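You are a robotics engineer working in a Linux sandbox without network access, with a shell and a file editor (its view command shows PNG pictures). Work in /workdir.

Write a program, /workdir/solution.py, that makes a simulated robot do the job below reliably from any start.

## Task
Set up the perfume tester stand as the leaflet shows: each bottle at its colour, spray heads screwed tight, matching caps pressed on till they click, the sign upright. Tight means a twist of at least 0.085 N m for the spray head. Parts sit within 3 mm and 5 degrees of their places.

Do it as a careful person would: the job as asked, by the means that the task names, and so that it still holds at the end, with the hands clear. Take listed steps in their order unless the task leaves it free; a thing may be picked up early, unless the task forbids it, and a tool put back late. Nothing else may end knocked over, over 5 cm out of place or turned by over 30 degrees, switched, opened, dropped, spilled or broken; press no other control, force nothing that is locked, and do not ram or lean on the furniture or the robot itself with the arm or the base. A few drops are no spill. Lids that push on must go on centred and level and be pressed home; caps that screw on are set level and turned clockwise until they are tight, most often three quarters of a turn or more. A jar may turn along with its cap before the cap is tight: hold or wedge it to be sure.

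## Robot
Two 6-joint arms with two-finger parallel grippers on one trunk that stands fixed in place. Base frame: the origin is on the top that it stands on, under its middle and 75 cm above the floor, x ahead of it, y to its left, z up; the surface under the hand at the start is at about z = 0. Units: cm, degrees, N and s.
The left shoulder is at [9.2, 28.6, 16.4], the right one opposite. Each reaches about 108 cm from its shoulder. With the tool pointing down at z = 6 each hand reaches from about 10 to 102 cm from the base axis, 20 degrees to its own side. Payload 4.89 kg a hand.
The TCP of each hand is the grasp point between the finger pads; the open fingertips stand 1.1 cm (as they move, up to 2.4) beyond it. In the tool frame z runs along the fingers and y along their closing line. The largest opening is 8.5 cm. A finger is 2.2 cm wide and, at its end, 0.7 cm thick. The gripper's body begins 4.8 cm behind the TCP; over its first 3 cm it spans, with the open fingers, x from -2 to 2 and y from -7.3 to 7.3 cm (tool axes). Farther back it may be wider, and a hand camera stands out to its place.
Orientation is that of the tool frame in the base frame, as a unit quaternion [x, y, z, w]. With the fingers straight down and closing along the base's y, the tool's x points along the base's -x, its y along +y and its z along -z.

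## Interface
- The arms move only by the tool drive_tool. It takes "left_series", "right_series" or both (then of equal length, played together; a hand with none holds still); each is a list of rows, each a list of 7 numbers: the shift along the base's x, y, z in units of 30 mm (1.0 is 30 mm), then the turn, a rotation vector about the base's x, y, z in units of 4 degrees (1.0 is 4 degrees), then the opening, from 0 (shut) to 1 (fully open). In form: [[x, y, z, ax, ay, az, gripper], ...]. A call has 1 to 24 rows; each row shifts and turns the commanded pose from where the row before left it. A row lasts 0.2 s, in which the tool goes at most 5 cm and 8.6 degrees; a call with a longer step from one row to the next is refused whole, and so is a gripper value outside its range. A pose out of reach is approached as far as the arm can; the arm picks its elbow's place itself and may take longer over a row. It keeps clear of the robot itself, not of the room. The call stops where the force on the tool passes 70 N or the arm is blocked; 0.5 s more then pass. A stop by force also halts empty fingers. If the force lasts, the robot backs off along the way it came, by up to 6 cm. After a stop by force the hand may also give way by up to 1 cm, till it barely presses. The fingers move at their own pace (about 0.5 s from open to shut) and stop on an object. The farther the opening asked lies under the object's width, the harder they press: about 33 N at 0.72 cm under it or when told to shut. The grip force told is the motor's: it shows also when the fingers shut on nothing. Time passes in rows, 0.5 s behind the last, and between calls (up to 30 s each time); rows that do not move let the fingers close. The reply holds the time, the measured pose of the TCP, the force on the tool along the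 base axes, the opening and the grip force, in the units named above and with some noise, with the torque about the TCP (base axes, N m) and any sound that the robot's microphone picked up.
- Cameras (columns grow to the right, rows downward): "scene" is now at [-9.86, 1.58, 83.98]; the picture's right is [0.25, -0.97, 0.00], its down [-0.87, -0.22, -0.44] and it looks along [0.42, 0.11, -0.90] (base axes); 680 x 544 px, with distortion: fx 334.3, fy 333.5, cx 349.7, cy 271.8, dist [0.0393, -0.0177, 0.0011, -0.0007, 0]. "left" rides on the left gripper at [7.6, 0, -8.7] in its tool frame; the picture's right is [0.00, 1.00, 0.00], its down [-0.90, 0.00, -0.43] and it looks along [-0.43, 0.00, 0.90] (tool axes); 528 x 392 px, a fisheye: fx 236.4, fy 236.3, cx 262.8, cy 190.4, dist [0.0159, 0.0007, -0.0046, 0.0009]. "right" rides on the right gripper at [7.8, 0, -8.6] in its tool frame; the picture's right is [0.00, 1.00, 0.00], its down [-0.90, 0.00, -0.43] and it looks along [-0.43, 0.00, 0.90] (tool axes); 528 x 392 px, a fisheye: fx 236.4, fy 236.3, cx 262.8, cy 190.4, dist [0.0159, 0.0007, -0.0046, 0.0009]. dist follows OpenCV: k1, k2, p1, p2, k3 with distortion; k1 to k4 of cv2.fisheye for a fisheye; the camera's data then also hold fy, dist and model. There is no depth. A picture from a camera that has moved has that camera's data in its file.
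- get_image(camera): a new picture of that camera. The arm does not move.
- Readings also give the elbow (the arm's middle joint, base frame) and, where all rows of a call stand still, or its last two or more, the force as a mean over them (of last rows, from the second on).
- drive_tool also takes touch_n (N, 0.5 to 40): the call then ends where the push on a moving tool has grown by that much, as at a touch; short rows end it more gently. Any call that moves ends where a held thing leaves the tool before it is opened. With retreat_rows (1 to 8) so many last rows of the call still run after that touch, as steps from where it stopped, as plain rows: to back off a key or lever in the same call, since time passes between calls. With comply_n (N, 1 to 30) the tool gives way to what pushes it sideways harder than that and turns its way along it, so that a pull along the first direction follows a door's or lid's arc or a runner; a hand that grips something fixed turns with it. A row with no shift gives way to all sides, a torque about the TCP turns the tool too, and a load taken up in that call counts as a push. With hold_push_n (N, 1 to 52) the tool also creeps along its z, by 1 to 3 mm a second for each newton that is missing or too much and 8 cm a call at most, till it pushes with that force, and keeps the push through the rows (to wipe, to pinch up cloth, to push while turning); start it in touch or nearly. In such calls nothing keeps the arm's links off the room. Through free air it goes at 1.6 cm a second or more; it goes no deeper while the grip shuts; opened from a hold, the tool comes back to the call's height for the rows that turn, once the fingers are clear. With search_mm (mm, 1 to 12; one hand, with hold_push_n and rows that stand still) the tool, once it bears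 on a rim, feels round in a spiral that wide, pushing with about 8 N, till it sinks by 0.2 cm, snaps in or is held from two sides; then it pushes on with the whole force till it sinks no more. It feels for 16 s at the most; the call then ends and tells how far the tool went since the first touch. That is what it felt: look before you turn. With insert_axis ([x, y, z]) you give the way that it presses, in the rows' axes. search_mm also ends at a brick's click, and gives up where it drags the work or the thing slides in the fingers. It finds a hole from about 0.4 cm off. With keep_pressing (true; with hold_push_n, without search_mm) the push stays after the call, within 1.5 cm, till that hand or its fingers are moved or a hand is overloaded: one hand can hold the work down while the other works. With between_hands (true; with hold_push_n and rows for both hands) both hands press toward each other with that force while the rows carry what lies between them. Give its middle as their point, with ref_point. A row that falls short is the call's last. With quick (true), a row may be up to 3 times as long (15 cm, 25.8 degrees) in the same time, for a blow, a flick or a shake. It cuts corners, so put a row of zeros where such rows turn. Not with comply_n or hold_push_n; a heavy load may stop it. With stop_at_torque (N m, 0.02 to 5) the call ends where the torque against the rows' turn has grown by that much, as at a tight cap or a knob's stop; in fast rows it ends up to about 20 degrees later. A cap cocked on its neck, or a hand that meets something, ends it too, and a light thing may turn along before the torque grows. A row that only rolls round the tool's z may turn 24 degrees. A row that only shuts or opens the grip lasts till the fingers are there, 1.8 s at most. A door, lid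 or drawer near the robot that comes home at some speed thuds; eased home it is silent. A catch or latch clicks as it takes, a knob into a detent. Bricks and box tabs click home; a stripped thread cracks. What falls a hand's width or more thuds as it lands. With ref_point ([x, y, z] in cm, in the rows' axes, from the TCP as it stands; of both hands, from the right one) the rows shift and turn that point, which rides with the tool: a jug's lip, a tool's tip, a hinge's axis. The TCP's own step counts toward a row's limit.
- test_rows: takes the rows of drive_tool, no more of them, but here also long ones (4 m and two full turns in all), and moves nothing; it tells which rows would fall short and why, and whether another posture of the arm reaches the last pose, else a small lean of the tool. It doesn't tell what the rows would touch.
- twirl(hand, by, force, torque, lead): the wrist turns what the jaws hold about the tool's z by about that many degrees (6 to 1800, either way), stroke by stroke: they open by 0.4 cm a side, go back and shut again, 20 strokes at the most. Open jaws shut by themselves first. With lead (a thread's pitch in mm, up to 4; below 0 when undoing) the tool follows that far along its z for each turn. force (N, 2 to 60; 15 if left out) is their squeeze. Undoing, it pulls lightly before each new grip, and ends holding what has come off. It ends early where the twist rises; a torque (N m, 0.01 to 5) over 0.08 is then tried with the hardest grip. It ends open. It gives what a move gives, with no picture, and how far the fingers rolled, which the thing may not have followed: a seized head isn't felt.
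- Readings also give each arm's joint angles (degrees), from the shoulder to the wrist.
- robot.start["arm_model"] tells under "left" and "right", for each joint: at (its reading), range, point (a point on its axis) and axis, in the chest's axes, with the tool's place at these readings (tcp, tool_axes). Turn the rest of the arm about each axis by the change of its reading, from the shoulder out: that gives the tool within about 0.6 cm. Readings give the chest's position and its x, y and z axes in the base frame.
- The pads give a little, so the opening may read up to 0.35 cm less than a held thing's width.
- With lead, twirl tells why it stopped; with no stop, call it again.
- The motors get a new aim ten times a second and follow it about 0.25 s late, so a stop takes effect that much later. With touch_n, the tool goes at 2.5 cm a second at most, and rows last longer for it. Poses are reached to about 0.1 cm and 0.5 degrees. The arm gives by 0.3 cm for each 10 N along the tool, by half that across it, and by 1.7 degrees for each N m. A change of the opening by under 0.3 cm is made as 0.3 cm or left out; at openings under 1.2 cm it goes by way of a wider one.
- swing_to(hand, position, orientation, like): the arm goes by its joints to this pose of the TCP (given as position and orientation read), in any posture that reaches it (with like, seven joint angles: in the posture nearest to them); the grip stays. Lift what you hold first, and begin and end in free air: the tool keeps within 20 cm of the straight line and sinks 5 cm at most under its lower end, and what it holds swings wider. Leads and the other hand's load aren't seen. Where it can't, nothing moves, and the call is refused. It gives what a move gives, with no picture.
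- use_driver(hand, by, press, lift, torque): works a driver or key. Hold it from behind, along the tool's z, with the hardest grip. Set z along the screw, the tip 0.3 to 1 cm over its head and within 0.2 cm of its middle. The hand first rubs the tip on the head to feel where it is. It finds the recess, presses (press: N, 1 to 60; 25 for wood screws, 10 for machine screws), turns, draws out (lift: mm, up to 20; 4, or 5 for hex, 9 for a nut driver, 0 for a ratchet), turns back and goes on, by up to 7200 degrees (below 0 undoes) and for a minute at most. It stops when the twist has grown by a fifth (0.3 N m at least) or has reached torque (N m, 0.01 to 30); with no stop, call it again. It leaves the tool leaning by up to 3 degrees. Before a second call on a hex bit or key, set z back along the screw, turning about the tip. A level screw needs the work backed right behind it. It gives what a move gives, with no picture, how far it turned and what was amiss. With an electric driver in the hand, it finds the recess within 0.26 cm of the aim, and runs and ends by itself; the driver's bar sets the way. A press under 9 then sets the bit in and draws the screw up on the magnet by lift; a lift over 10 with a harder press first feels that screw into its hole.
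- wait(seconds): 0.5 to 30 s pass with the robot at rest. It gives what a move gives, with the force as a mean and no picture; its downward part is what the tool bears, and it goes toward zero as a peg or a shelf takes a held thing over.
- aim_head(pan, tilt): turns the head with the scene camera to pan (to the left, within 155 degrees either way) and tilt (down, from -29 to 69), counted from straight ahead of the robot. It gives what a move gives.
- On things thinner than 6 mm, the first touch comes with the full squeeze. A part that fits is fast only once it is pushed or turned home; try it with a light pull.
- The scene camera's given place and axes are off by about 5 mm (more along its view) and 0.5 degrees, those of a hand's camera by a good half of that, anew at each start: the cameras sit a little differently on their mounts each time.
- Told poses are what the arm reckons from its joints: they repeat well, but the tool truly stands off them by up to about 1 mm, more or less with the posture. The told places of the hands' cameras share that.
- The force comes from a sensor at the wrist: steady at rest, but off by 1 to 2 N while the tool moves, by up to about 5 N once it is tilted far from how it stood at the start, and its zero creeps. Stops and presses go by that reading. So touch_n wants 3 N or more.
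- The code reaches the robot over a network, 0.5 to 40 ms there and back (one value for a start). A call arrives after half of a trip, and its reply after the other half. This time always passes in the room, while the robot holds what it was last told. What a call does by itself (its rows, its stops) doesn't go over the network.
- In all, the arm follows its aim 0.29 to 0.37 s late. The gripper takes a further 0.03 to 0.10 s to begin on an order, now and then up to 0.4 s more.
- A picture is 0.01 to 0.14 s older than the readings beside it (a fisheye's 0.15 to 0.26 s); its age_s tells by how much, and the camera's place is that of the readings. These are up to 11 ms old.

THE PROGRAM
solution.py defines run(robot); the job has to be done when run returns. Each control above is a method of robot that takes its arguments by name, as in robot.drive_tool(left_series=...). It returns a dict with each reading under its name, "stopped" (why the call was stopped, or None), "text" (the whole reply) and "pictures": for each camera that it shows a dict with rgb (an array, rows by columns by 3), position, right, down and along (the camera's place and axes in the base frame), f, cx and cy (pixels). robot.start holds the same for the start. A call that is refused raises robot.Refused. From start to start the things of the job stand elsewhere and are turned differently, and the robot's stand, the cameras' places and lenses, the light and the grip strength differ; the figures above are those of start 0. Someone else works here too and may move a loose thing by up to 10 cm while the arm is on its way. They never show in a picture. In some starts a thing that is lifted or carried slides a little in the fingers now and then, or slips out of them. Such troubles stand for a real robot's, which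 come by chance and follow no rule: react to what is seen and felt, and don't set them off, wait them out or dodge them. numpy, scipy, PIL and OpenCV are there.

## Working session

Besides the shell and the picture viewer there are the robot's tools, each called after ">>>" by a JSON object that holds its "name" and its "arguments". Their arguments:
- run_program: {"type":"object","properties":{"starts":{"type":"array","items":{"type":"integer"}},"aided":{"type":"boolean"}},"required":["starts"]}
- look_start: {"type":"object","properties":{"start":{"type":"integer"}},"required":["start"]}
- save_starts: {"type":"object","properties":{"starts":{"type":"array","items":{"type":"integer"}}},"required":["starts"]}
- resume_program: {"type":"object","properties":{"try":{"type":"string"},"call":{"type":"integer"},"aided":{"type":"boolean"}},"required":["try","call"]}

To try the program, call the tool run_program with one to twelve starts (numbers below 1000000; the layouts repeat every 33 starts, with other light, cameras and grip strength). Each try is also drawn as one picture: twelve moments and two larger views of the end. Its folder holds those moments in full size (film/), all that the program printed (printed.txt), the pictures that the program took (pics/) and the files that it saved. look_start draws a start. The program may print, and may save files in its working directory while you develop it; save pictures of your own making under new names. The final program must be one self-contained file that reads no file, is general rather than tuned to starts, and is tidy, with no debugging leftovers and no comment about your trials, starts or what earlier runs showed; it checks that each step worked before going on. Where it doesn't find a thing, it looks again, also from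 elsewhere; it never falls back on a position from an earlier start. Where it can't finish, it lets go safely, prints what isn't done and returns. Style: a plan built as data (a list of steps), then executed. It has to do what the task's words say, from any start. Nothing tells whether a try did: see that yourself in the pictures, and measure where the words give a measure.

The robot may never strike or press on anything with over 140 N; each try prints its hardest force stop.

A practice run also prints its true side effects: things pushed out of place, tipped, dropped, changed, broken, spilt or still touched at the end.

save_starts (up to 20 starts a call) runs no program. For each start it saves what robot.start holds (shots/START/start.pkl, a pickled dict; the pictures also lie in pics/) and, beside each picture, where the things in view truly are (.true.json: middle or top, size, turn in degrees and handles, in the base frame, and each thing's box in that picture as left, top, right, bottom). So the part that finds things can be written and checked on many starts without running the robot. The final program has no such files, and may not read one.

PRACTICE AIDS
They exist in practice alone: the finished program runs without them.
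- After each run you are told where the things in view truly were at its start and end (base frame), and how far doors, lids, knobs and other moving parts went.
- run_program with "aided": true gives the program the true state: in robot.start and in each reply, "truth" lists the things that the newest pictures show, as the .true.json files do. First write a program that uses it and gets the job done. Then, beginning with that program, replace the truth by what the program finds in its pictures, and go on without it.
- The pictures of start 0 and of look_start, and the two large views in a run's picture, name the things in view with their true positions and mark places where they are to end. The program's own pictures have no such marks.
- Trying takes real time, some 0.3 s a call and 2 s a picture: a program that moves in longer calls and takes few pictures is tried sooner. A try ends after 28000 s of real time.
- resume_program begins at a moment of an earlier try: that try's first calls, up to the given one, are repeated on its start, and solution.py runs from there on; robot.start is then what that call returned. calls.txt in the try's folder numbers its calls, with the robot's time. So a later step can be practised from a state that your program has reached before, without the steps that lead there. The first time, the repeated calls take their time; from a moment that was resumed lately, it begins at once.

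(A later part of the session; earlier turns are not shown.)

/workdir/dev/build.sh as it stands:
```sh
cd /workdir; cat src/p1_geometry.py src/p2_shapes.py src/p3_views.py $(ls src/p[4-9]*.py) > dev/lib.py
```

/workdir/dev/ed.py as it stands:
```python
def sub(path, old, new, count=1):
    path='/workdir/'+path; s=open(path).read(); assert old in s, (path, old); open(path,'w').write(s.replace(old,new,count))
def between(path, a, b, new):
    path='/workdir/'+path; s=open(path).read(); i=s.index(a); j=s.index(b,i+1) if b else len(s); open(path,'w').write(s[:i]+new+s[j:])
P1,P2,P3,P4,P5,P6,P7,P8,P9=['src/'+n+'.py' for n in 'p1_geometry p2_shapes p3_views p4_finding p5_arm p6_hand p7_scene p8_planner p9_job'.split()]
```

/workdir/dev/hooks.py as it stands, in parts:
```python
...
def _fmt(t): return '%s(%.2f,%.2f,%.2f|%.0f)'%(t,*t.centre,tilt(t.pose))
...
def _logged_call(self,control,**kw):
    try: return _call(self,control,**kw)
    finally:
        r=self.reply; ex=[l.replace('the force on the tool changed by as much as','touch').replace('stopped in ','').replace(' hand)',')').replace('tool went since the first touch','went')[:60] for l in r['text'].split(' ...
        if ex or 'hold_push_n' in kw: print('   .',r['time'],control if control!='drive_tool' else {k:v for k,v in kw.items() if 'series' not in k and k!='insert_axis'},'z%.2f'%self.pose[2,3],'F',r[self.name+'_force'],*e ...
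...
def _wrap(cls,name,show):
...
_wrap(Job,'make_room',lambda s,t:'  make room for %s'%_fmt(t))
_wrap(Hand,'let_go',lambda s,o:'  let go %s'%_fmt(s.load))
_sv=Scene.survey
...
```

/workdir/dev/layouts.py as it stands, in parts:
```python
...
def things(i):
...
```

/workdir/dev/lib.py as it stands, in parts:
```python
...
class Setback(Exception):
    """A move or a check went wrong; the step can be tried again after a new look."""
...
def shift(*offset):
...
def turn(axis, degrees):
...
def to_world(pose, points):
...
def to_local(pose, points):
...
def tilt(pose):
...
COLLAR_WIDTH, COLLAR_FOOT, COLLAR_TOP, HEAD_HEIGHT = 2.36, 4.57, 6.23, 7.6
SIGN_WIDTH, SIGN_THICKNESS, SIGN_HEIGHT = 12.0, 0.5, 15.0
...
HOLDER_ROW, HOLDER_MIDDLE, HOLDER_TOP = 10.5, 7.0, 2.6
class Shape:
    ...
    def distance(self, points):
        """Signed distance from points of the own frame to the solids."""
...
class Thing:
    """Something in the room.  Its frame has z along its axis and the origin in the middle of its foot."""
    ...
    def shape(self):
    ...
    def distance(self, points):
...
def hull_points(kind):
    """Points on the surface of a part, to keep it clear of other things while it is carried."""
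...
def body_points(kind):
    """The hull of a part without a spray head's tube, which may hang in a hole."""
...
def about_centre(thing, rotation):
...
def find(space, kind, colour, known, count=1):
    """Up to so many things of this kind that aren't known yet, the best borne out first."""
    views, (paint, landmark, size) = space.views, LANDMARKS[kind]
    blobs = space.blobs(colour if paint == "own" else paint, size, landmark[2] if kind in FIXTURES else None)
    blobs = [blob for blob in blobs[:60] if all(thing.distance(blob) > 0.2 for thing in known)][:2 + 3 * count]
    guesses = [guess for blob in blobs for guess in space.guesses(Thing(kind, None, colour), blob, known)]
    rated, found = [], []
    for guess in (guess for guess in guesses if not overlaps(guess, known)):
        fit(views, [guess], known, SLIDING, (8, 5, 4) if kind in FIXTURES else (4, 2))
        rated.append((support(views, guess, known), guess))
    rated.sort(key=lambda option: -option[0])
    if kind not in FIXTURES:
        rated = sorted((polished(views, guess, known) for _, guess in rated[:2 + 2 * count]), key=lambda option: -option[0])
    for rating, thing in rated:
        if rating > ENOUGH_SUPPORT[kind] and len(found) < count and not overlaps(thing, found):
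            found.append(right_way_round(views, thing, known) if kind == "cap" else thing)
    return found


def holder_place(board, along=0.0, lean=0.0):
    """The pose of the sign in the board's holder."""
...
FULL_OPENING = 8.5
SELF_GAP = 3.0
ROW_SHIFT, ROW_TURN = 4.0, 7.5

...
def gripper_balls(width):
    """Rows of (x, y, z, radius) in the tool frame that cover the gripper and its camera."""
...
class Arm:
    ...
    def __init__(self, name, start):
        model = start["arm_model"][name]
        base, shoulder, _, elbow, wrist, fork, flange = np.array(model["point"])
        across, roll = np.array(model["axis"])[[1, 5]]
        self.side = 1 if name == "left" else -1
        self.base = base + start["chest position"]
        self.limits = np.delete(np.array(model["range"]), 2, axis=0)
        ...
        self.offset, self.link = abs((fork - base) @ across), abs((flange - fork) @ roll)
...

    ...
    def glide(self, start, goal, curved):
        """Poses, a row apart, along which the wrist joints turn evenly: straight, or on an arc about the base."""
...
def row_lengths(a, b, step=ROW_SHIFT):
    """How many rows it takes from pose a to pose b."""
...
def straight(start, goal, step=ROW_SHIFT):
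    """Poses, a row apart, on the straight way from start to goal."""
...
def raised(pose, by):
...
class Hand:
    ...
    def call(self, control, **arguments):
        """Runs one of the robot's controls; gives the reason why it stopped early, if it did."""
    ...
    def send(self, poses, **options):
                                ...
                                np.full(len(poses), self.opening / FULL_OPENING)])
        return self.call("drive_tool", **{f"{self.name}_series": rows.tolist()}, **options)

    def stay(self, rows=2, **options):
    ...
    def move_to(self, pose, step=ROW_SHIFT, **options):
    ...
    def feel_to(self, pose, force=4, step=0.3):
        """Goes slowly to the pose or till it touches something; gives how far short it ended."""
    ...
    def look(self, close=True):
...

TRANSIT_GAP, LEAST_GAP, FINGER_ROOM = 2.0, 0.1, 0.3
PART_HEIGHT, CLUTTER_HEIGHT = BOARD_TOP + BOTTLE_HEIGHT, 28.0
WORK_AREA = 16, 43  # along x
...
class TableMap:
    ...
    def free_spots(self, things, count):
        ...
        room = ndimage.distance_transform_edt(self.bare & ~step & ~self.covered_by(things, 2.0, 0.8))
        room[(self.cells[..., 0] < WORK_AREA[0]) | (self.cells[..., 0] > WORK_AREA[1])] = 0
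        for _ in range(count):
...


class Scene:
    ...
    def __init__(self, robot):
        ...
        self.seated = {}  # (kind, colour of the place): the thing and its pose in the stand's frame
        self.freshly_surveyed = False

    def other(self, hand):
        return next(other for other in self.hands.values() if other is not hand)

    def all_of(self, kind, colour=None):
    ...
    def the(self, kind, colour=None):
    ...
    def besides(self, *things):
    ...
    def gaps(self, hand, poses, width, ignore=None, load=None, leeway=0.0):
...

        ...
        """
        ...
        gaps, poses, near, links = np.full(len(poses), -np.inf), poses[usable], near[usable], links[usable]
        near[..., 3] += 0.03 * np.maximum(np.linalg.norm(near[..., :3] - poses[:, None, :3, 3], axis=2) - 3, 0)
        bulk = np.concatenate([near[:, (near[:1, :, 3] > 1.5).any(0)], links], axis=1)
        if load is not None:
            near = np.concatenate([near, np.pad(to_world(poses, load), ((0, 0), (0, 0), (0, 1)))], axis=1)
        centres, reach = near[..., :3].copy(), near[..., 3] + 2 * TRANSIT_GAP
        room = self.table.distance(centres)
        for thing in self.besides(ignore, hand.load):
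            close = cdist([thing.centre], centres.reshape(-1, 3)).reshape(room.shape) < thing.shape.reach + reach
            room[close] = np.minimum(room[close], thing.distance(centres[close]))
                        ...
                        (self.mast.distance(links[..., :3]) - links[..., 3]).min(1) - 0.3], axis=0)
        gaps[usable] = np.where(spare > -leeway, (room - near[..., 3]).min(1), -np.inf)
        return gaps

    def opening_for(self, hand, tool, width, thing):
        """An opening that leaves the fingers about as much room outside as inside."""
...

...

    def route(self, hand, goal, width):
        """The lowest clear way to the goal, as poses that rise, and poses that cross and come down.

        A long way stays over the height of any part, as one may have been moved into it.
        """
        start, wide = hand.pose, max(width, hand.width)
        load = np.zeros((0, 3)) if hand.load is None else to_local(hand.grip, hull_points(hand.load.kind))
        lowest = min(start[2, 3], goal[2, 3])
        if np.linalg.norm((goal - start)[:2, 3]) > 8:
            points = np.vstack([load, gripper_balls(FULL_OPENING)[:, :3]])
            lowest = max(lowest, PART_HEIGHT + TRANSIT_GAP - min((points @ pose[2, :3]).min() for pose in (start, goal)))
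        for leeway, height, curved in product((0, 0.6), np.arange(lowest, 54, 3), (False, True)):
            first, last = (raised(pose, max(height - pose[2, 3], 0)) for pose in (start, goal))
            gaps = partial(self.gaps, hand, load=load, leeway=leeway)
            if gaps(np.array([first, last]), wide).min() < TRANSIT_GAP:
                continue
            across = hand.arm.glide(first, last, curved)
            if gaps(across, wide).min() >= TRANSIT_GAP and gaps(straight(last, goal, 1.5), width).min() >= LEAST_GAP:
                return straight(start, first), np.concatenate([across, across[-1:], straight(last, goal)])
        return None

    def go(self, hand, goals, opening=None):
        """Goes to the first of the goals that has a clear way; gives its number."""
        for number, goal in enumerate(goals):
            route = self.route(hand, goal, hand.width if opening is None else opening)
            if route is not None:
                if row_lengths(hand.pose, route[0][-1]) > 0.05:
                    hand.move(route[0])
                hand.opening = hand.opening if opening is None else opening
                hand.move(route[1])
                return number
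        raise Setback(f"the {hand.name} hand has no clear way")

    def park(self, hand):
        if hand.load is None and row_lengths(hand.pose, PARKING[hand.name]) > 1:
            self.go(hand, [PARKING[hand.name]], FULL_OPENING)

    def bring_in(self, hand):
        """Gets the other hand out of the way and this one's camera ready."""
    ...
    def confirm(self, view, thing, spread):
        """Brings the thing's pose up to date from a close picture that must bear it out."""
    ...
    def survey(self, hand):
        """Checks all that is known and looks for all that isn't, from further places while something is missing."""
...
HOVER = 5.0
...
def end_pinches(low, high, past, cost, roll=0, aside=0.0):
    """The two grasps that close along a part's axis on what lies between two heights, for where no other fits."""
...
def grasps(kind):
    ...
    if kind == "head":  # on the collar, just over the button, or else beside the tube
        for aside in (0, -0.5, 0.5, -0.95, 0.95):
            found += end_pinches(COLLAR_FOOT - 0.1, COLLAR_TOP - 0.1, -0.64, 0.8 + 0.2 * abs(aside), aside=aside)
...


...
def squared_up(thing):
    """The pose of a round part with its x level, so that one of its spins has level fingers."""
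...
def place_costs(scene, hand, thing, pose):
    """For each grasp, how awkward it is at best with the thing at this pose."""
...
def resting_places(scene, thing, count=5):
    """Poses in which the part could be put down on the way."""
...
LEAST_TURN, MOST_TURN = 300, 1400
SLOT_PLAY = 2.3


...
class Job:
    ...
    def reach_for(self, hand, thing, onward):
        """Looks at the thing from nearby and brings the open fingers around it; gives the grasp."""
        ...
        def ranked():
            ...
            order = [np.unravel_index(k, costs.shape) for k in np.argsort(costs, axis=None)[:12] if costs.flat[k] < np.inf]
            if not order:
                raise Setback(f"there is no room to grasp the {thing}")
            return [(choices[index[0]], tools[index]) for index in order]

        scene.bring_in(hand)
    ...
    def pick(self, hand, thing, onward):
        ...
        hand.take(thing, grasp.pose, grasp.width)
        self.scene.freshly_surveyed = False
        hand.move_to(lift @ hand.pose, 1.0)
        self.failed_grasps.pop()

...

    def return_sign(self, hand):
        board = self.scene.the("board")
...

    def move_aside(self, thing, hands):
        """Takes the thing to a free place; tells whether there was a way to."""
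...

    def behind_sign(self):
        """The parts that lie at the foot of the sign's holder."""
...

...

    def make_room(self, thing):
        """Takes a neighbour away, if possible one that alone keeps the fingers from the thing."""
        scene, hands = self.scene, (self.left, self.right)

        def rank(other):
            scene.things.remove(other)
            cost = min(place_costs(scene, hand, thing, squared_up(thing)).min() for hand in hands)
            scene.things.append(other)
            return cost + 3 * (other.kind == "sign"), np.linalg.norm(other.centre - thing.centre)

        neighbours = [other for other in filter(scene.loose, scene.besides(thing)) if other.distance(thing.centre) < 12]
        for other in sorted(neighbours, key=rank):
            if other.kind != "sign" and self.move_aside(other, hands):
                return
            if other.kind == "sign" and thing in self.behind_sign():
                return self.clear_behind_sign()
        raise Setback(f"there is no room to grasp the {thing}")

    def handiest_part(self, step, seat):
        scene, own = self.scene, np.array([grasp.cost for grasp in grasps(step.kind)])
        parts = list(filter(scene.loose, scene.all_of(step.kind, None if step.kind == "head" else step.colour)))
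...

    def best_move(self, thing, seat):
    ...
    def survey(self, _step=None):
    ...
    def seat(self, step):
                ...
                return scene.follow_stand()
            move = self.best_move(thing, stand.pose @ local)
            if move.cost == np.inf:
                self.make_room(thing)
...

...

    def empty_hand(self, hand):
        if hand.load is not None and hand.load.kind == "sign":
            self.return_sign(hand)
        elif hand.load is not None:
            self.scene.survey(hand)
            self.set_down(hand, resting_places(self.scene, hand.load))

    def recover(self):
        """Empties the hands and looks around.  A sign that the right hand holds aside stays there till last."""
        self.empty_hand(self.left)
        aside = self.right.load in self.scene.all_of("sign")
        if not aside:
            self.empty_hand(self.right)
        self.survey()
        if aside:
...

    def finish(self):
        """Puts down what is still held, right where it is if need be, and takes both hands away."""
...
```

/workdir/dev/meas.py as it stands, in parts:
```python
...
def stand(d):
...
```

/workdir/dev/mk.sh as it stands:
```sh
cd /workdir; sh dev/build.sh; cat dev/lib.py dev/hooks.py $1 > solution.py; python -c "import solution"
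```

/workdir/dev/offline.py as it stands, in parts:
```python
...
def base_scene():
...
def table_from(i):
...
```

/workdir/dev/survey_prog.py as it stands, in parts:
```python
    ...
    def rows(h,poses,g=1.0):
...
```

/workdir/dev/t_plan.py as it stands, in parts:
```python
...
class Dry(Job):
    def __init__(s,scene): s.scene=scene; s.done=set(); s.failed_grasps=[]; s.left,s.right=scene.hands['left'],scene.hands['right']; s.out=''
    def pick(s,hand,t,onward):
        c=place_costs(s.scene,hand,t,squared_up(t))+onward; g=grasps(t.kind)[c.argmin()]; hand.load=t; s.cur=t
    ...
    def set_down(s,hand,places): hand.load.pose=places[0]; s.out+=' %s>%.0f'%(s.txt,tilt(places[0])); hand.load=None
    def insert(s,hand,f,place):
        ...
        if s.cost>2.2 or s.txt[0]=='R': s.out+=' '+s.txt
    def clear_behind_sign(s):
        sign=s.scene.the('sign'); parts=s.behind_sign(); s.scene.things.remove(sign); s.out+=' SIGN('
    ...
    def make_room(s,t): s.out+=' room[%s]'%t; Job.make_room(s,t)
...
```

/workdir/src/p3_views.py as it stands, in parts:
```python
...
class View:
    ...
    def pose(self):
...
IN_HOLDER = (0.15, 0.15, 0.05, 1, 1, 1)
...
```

View /workdir/view/a.png

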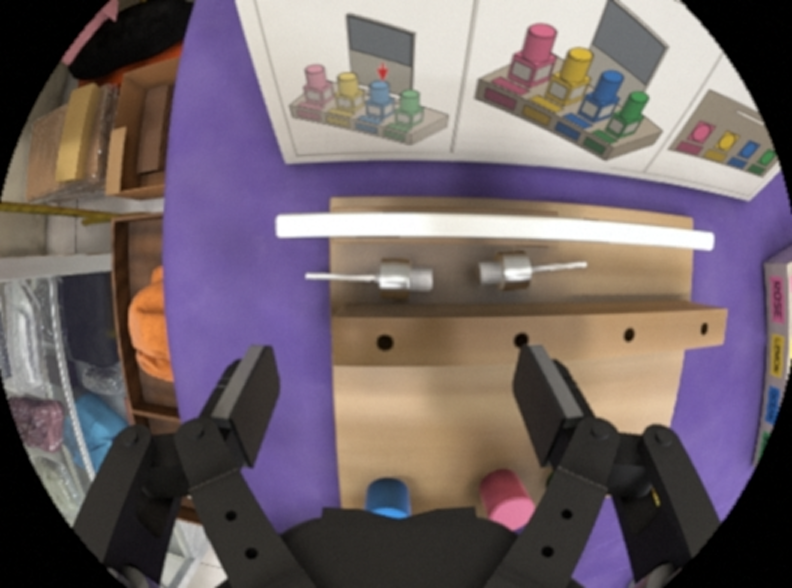

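```bash
cd /workdir/dev; export OMP_NUM_THREADS=1; cat t_corr.py; python - <<'EOF'
from ed import *
# board: both ways round
sub(P4,'''    rated, found = [], []
    for guess in (guess''','''    if kind == "board":  # its paint hardly tells its sides apart
        guesses = [about_centre(guess, turn(Z, angle)) for guess in guesses for angle in (0, 90, 180, 270)]
    rated, found = [], []
    for guess in (guess''')
# bulkier arm toward the room
sub(P5,'''        self.side = 1 if name == "left" else -1
''','''        self.side, self.padding = 1 if name == "left" else -1, ARM_PADDING
''')
sub(P5,'''SELF_GAP = 3.0
''','''SELF_GAP, ARM_PADDING = 3.0, 2.0
''')
sub(P7,'''        bulk = np.concatenate([near[:, (near[:1, :, 3] > 1.5).any(0)], links], axis=1)
        if load is not None:
            near = np.concatenate([near, np.pad(to_world(poses, load), ((0, 0), (0, 0), (0, 1)))], axis=1)
        centres, reach = near[..., :3].copy(), near[..., 3] + 2 * TRANSIT_GAP
''','''        bulk = np.concatenate([near[:, (near[:1, :, 3] > 1.5).any(0)], links], axis=1)
        if load is not None:
            near = np.concatenate([np.pad(to_world(poses, load), ((0, 0), (0, 0), (0, 1))), near], axis=1)
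        centres, radii = near[..., :3].copy(), near[..., 3] - self.squeeze
        radii[:, -ARM_BALLS:] += hand.arm.padding
''')
sub(P7,"< thing.shape.reach + reach","< thing.shape.reach + radii + 2 * TRANSIT_GAP")
sub(P7,"(room - near[..., 3]).min(1), -np.inf)","(room - radii).min(1), -np.inf)")
EOF
grep -n "wrists\b" ../src/p5*.py
```

```text
from offline import *
s=base_scene(); s.table=table_from(4); board=Thing('board',shift(30.5,24,0)); h=s.hands['left']
def best(head,lean):
    s.things=[board,Thing('sign',holder_place(board,0,lean)),head]
    G=[g for g in grasps('head') if g.width<2]; P=squared_up(head)
    sp=np.array([turn(Z,a) for a in np.arange(0,360,2.5)])
    tools=(P@sp@np.array([g.pose for g in G])[:,None]).reshape(-1,4,4); ids=np.repeat(np.arange(len(G)),len(sp))
    k=(180-tilt(tools))<40; tools,ids=tools[k],ids[k]
    g=np.min([s.gaps(h,shift(Z*r)@tools,1.66+0.6,head) for r in (0,0.7,2,4,7,11)],axis=0)
    g2=np.min([s.gaps(h,tools@shift(-Z*r),1.66+0.6,head) for r in (0,0.7,2,4,7,11)],axis=0)
    k=g.argmax(); return '%5.2f/%5.2f(%2.0f%s)'%(g.max(),g2.max(),180-tilt(tools[k]),'c' if tools[k][0,0]<0 else 'f')
for lean in (-4,5):
  print('lean',lean)
  for y in (27,31,35):
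    for yaw,xs in ((0,(37.3,37.7,38.2,38.7)),(15,(37.3,37.7,38.2,38.7)),(-15,(37.3,37.7,38.2,38.7)),(28,(38.2,38.7)),(-28,(37.3,37.7))):
        print(y,yaw,*[best(Thing('head',shift(x,y,1.98)@turn(Z,-yaw)@turn(X,-90)@shift(0,0,-5.4)),lean) for x in xs])
98:        wrists = np.concatenate([balls_along(knuckle - inward, fork, 4.5, 5), balls_along(fork + 2 * backward, wrist, 4.5, 5),
103:        gaps = [gap_to_rod(np.concatenate([bulk, wrists], axis=1), *rod[:3]) for rod in rods[:3]]
109:        return np.concatenate([gripper, wrists, links[:, -7:]], axis=1), links[:, :-7], spare
```

```bash
cd /workdir/dev; export OMP_NUM_THREADS=1; python - <<'EOF'
from ed import *
between(P7,'''        near[..., 3] += 0.03 * np.maximum(''','''        room = self.table.distance(centres)''','''        if load is not None:
            near = np.concatenate([near, np.pad(to_world(poses, load), ((0, 0), (0, 0), (0, 1)))], axis=1)
        centres, padding = near[..., :3].copy(), hand.arm.padding * (near[..., 3] > 4) - self.squeeze
        near[..., 3] += 0.03 * np.maximum(np.linalg.norm(centres - poses[:, None, :3, 3], axis=2) - 3, 0)
        bulk, radii = np.concatenate([near[:, (near[:1, :, 3] > 1.5).any(0)], links], axis=1), near[..., 3] + padding
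''')
sub(P7,'''        self.freshly_surveyed = False

''','''        self.freshly_surveyed = False
        self.squeeze = 0.0  # so much of the margin around the hand is given up for a part in a tight spot

''')
# slow descent through narrow places
between(P7,'''    def route(self''','''    def park(self''','''    def route(self, hand, goal, width):
        """The lowest clear way to the goal: poses that rise, that cross and that come down, and the least room on the way down.

        A long way stays over the height of any part, as one may have been moved into it.
        """
        start, wide = hand.pose, max(width, hand.width)
        load = np.zeros((0, 3)) if hand.load is None else to_local(hand.grip, hull_points(hand.load.kind))
        lowest = min(start[2, 3], goal[2, 3])
        if np.linalg.norm((goal - start)[:2, 3]) > 8:
            points = np.vstack([load, gripper_balls(FULL_OPENING)[:, :3]])
            lowest = max(lowest, PART_HEIGHT + TRANSIT_GAP - min((points @ pose[2, :3]).min() for pose in (start, goal)))
        for leeway, height, curved in product((0, 0.6), np.arange(lowest, 54, 3), (False, True)):
            first, last = (raised(pose, max(height - pose[2, 3], 0)) for pose in (start, goal))
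            gaps = partial(self.gaps, hand, load=load, leeway=leeway)
            if gaps(np.array([first, last]), wide).min() < TRANSIT_GAP:
                continue
            across = hand.arm.glide(first, last, curved)
            if gaps(across, wide).min() >= TRANSIT_GAP and (room := gaps(straight(last, goal, 1.0), width).min()) >= LEAST_GAP:
                return straight(start, first), across, straight(last, goal), room
        return None

    def go(self, hand, goals, opening=None):
        """Goes to the first of the goals that has a clear way, by touch where that is narrow; gives its number."""
        for number, goal in enumerate(goals):
            if route := self.route(hand, goal, hand.width if opening is None else opening):
                up, across, down, room = route
                if row_lengths(hand.pose, up[-1]) > 0.05:
                    hand.move(up)
                hand.opening = hand.opening if opening is None else opening
                if room > NARROW_GAP:
                    hand.move(np.concatenate([across, across[-1:], down]))
                else:
                    hand.move(across)
                    hand.move_to(goal, 0.5, touch_n=6)
                return number
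        raise Setback(f"the {hand.name} hand has no clear way")

''')
sub(P7,"TRANSIT_GAP, LEAST_GAP, FINGER_ROOM = 2.0, 0.1, 0.3","TRANSIT_GAP, NARROW_GAP, LEAST_GAP, FINGER_ROOM = 2.0, 1.2, 0.1, 0.3")
# leaning on something
sub(P6,'''        return self.call("drive_tool", **{f"{self.name}_series": rows.tolist()}, **options)
''','''        stopped = self.call("drive_tool", **{f"{self.name}_series": rows.tolist()}, **options)
        if "leant on" in self.reply["text"]:
            self.arm.padding += 1
            self.call("drive_tool", **{f"{self.name}_series": [[0, 0, 0.5, 0, 0, 0, rows[0, 6]]] * 3})
            raise Setback(f"the {self.name} arm touched something")
        return stopped
''')
between(P9,'''    def behind_sign(self)''','''    def make_room(self''','''    def tip_sign_off(self, thing):
        """Where the sign leans over a part at the foot of its holder, the open fingers tip it the other way."""
        scene, hand, board = self.scene, self.left, self.scene.the("board")
        back, points = board.pose[:3, 0], to_world(thing.pose, body_points(thing.kind))
        for sign in filter(scene.loose, scene.all_of("sign")):
            if sign is not thing and sign.axis @ back < 0.02 and tilt(thing.pose) > 30 and sign.distance(points).min() < 4:
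                grasp = self.reach_for(hand, sign, np.array([grasp.cost for grasp in grasps("sign")]))
                self.failed_grasps.pop()
                sign.pose = holder_place(board, to_local(board.pose, sign.centre)[1] - HOLDER_MIDDLE, TIPPED_LEAN)
                tool = sign.pose @ grasp.pose
                hand.feel_to(shift(back * (hand.width - SIGN_THICKNESS) / 2) @ tool, step=0.15)
                hand.move(np.array([tool, raised(tool, HOVER / 2), raised(tool, HOVER)]))
                scene.confirm(hand.look(), sign, IN_HOLDER)

''')
between(P9,'''    def make_room(self''','''    def handiest_part''','''    def make_room(self, thing):
        """Takes a neighbour away, if possible one that alone keeps the fingers from the thing; else they must squeeze in."""
        scene, hands = self.scene, (self.left, self.right)

        def rank(other):
            scene.things.remove(other)
            cost = min(place_costs(scene, hand, thing, squared_up(thing)).min() for hand in hands)
            scene.things.append(other)
            return cost, np.linalg.norm(other.centre - thing.centre)

        neighbours = {other: rank(other) for other in filter(scene.loose, scene.besides(thing))
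                      if other.kind != "sign" and other.distance(thing.centre) < 12}
        for other in sorted(neighbours, key=neighbours.get):
            if (neighbours[other][0] < np.inf or scene.squeeze) and self.move_aside(other, hands):
                return
        if scene.squeeze:
            raise Setback(f"there is no room to grasp the {thing}")
        scene.squeeze = SQUEEZE

''')
sub(P9,"SLOT_PLAY = 2.3\n","SLOT_PLAY, TIPPED_LEAN = 2.3, 5.0\nSQUEEZE = 0.4\n")
sub(P9,'''            move = self.best_move(thing, stand.pose @ local)
''','''            self.tip_sign_off(thing)
            move = self.best_move(thing, stand.pose @ local)
''')
sub(P9,'''        self.scene.freshly_surveyed = False
''','''        self.scene.freshly_surveyed, self.scene.squeeze = False, 0.0
''')
between(P9,'''    def return_sign(self''','''    def move_aside''','')
between(P9,'''    def empty_hand(self''','''    def finish(self''','''    def empty_hand(self, hand):
        if hand.load is not None and hand.load.kind == "sign":
            board = self.scene.the("board")
            self.insert(hand, board, lambda: holder_place(board))
        elif hand.load is not None:
            self.scene.survey(hand)
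            self.set_down(hand, resting_places(self.scene, hand.load))

    def recover(self):
        for hand in (self.left, self.right):
            self.empty_hand(hand)
        self.survey()

''')
EOF
sh build.sh
cat > t_corr.py <<'EOF'
from offline import *
s=base_scene(); s.table=table_from(4); board=Thing('board',shift(30.5,24,0)); h=s.hands['left']
def best(head,lean,asides,step):
    s.things=[board,Thing('sign',holder_place(board,0,lean)),head]
    G=[g for a in asides for g in end_pinches(COLLAR_FOOT - 0.1, COLLAR_TOP - 0.1, -0.64, 0, aside=a)]; P=squared_up(head)
    sp=np.array([turn(Z,a) for a in np.arange(0,360,step)])
    tools=(P@sp@np.array([g.pose for g in G])[:,None]).reshape(-1,4,4)
    k=(180-tilt(tools))<40; tools=tools[k]
    g=np.min([s.gaps(h,shift(Z*r)@tools,1.66+0.6,head) for r in (0,0.7,2,4,7,11)],axis=0)
    return g.max()
R=[]
rng=np.random.default_rng(0)
while len(R)<40:
    x,y,yaw=rng.uniform(37.2,38.8),rng.uniform(23,37),rng.uniform(-30,30)+180*rng.integers(2)
    hd=Thing('head',shift(x,y,1.98)@turn(Z,-yaw)@turn(X,-90)@shift(0,0,-5.4))
    if board.distance(to_world(hd.pose,hull_points('head'))).min()<-0.05: continue
    R.append([best(hd,5.3,a,st) for a,st in (((0,-.5,.5,-.95,.95),7.5),((0,-.5,.5,-.95,.95),3.75),((0,-.35,.35,-.65,.65,-.95,.95),7.5),((0,-.35,.35,-.65,.65,-.95,.95),2.5))])
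R=np.array(R); print(np.percentile(R,[0,10,25,50,75],axis=0)); print((R>0.1).mean(0))
EOF
python t_corr.py
```

```text
[[-0.23 -0.02 -0.09 -0.02]
 [ 0.01  0.05  0.01  0.14]
 [ 0.09  0.17  0.16  0.25]
 [ 0.24  0.28  0.24  0.3 ]
 [ 0.31  0.34  0.32  0.38]]
[0.68 0.8  0.82 0.9 ]
```

```bash
cd /workdir/dev; export OMP_NUM_THREADS=1; python - <<'EOF'
from ed import *
sub(P8,"for aside in (0, -0.5, 0.5, -0.95, 0.95):","for aside in (0, -0.35, 0.35, -0.65, 0.65, -0.95, 0.95):")
sub(P9,'''            if not order:
                raise Setback(f"there is no room to grasp the {thing}")
            return [(choices[index[0]], tools[index]) for index in order]
''','''            if order:
                return [(choices[index[0]], tools[index]) for index in order]
            scene.squeeze_in(thing)
            return ranked()
''')
sub(P9,'''        if scene.squeeze:
            raise Setback(f"there is no room to grasp the {thing}")
        scene.squeeze = SQUEEZE
''','''        scene.squeeze_in(thing)
''')
sub(P9,"SQUEEZE = 0.4\n","")
sub(P7,"TRANSIT_GAP, NARROW_GAP, LEAST_GAP, FINGER_ROOM = 2.0, 1.2, 0.1, 0.3","TRANSIT_GAP, NARROW_GAP, LEAST_GAP, FINGER_ROOM, SQUEEZE = 2.0, 1.2, 0.1, 0.3, 0.4")
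sub(P7,"        self.squeeze = 0.0  # so much of the margin around the hand is given up for a part in a tight spot\n","        self.squeeze = 0.0\n")
sub(P7,'''    def opening_for(self''','''    def squeeze_in(self, thing):
        """Gives up the margin around the hand till the next part is lifted; the fingers then go by touch."""
        if self.squeeze:
            raise Setback(f"there is no room to grasp the {thing}")
        self.squeeze = SQUEEZE

    def opening_for(self''')
sub(P7,"room[(self.cells[..., 0] < WORK_AREA[0]) | (self.cells[..., 0] > WORK_AREA[1])] = 0","room[(self.cells[..., 0] < WORK_AREA[0]) | (self.cells[..., 0] > WORK_AREA[1]) | (np.linalg.norm(self.cells, axis=2) < 20)] = 0")
sub(P9,'''            if sign is not thing and sign.axis @ back < 0.02 and tilt(thing.pose) > 30 and sign.distance(points).min() < 4:
''','''            looms = sign.axis @ back < 0.02 and (sign.centre - thing.centre) @ back > 0 and sign.distance(points).min() < 4
            if looms and tilt(thing.pose) > 30:
''')
between('dev/t_plan.py','    def clear_behind_sign','    def make_room','''    def reach_for(s,hand,t,onward):
        c=place_costs(s.scene,hand,t,squared_up(t))+onward; s.out+=' TIP%.1f'%c.min(); s.failed_grasps.append(0); return grasps('sign')[0]
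''')
sub('dev/t_plan.py',"s.out=''\n","s.out=''; s.left.feel_to=s.left.move=s.left.look=scene.confirm=lambda *a,**k:None\n")
sub('dev/t_plan.py',"s.cur=t\n","s.cur=t; s.out+=' SQ'*(s.scene.squeeze>0); s.scene.squeeze=0\n")
sub('dev/hooks.py',"not l.startswith('stops so far')","not l.startswith(('stops so far','hardest press'))")
sub('dev/hooks.py',"_wrap(Hand,'let_go'","_wrap(Scene,'squeeze_in',lambda s,t:'  squeeze for %s'%_fmt(t))\n_wrap(Hand,'let_go'")
EOF
sh mk.sh; (python t_plan.py 024_start113 024_start119 024_start148 024_start145 024_start101 024_start159 > plan_a.txt 2>&1 &  python t_plan.py 024_start150 024_start163 024_start108 024_start160 024_start116 11,0 > plan_b.txt 2>&1; wait); cat plan_a.txt plan_b.txt
```

```text
024_start113  H/90:4.0>90 H/60:2.6 TIP0.1 HE4.9>90 H/60:2.6 RHE7.9>90 H/60:2.6 C/45:2.9>0 58s
024_start119  Be6.7>90 B/60:2.9>0 H/75:4.2>90 H/60:2.6 HE5.1>90 H/60:2.6 TIP0.1 RHE7.6>90 H/60:2.6 66s
024_start148  HE5.9>90 H/45:2.6 TIP0.1 RHE7.9>90 H/60:2.6 C/30:2.5>0 55s
024_start145  B/60:2.9>0 TIP0.1 HE4.6>90 H/60:2.6 HE4.6>90 H/60:2.6 C/90:5.0>90 C/60:2.9>0 48s
024_start101  Be6.7>90 B/45:2.9>0 H/90:4.0>90 H/60:2.6 HE4.5>90 H/45:2.6 HE4.6>90 H/45:2.6 Ce5.7>90 C/45:2.9>0 64s
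024_start159  HE4.7>90 H/60:2.6 TIP0.1 HE5.7>90 H/60:2.8 C/30:2.5>0 37s
024_start150  B/45:2.9>0 H/90:4.6>90 H/60:2.6 HE5.2>90 H/45:2.6 TIP0.1 HE5.4>90 H/60:2.6 59s
024_start163  H/60:2.6 HE4.5>90 H/60:2.6 TIP0.1 HE6.4>90 H/60:2.6 70s
024_start108  HE4.4>90 H/60:2.6 TIP0.1 HE5.6>90 H/60:2.6 HE5.4>90 H/60:2.6 60s
024_start160  TIP0.1 H/105:4.3>90 H/60:2.6 HE4.7>90 H/60:2.6 HE4.9>90 H/60:2.6 Ce5.8>90 C/60:2.9>0 60s
024_start116  RB/105:6.1>90 B/60:2.9>0 H/75:4.2>90 H/60:2.6 HE4.7>90 H/60:2.6 Ce5.7>90 C/60:2.9>0 49s
11,0  H/90:4.4>90 H/60:2.6 TIP0.1 HE6.6>90 H/60:2.6 HE5.7>90 H/60:2.6 75s
```

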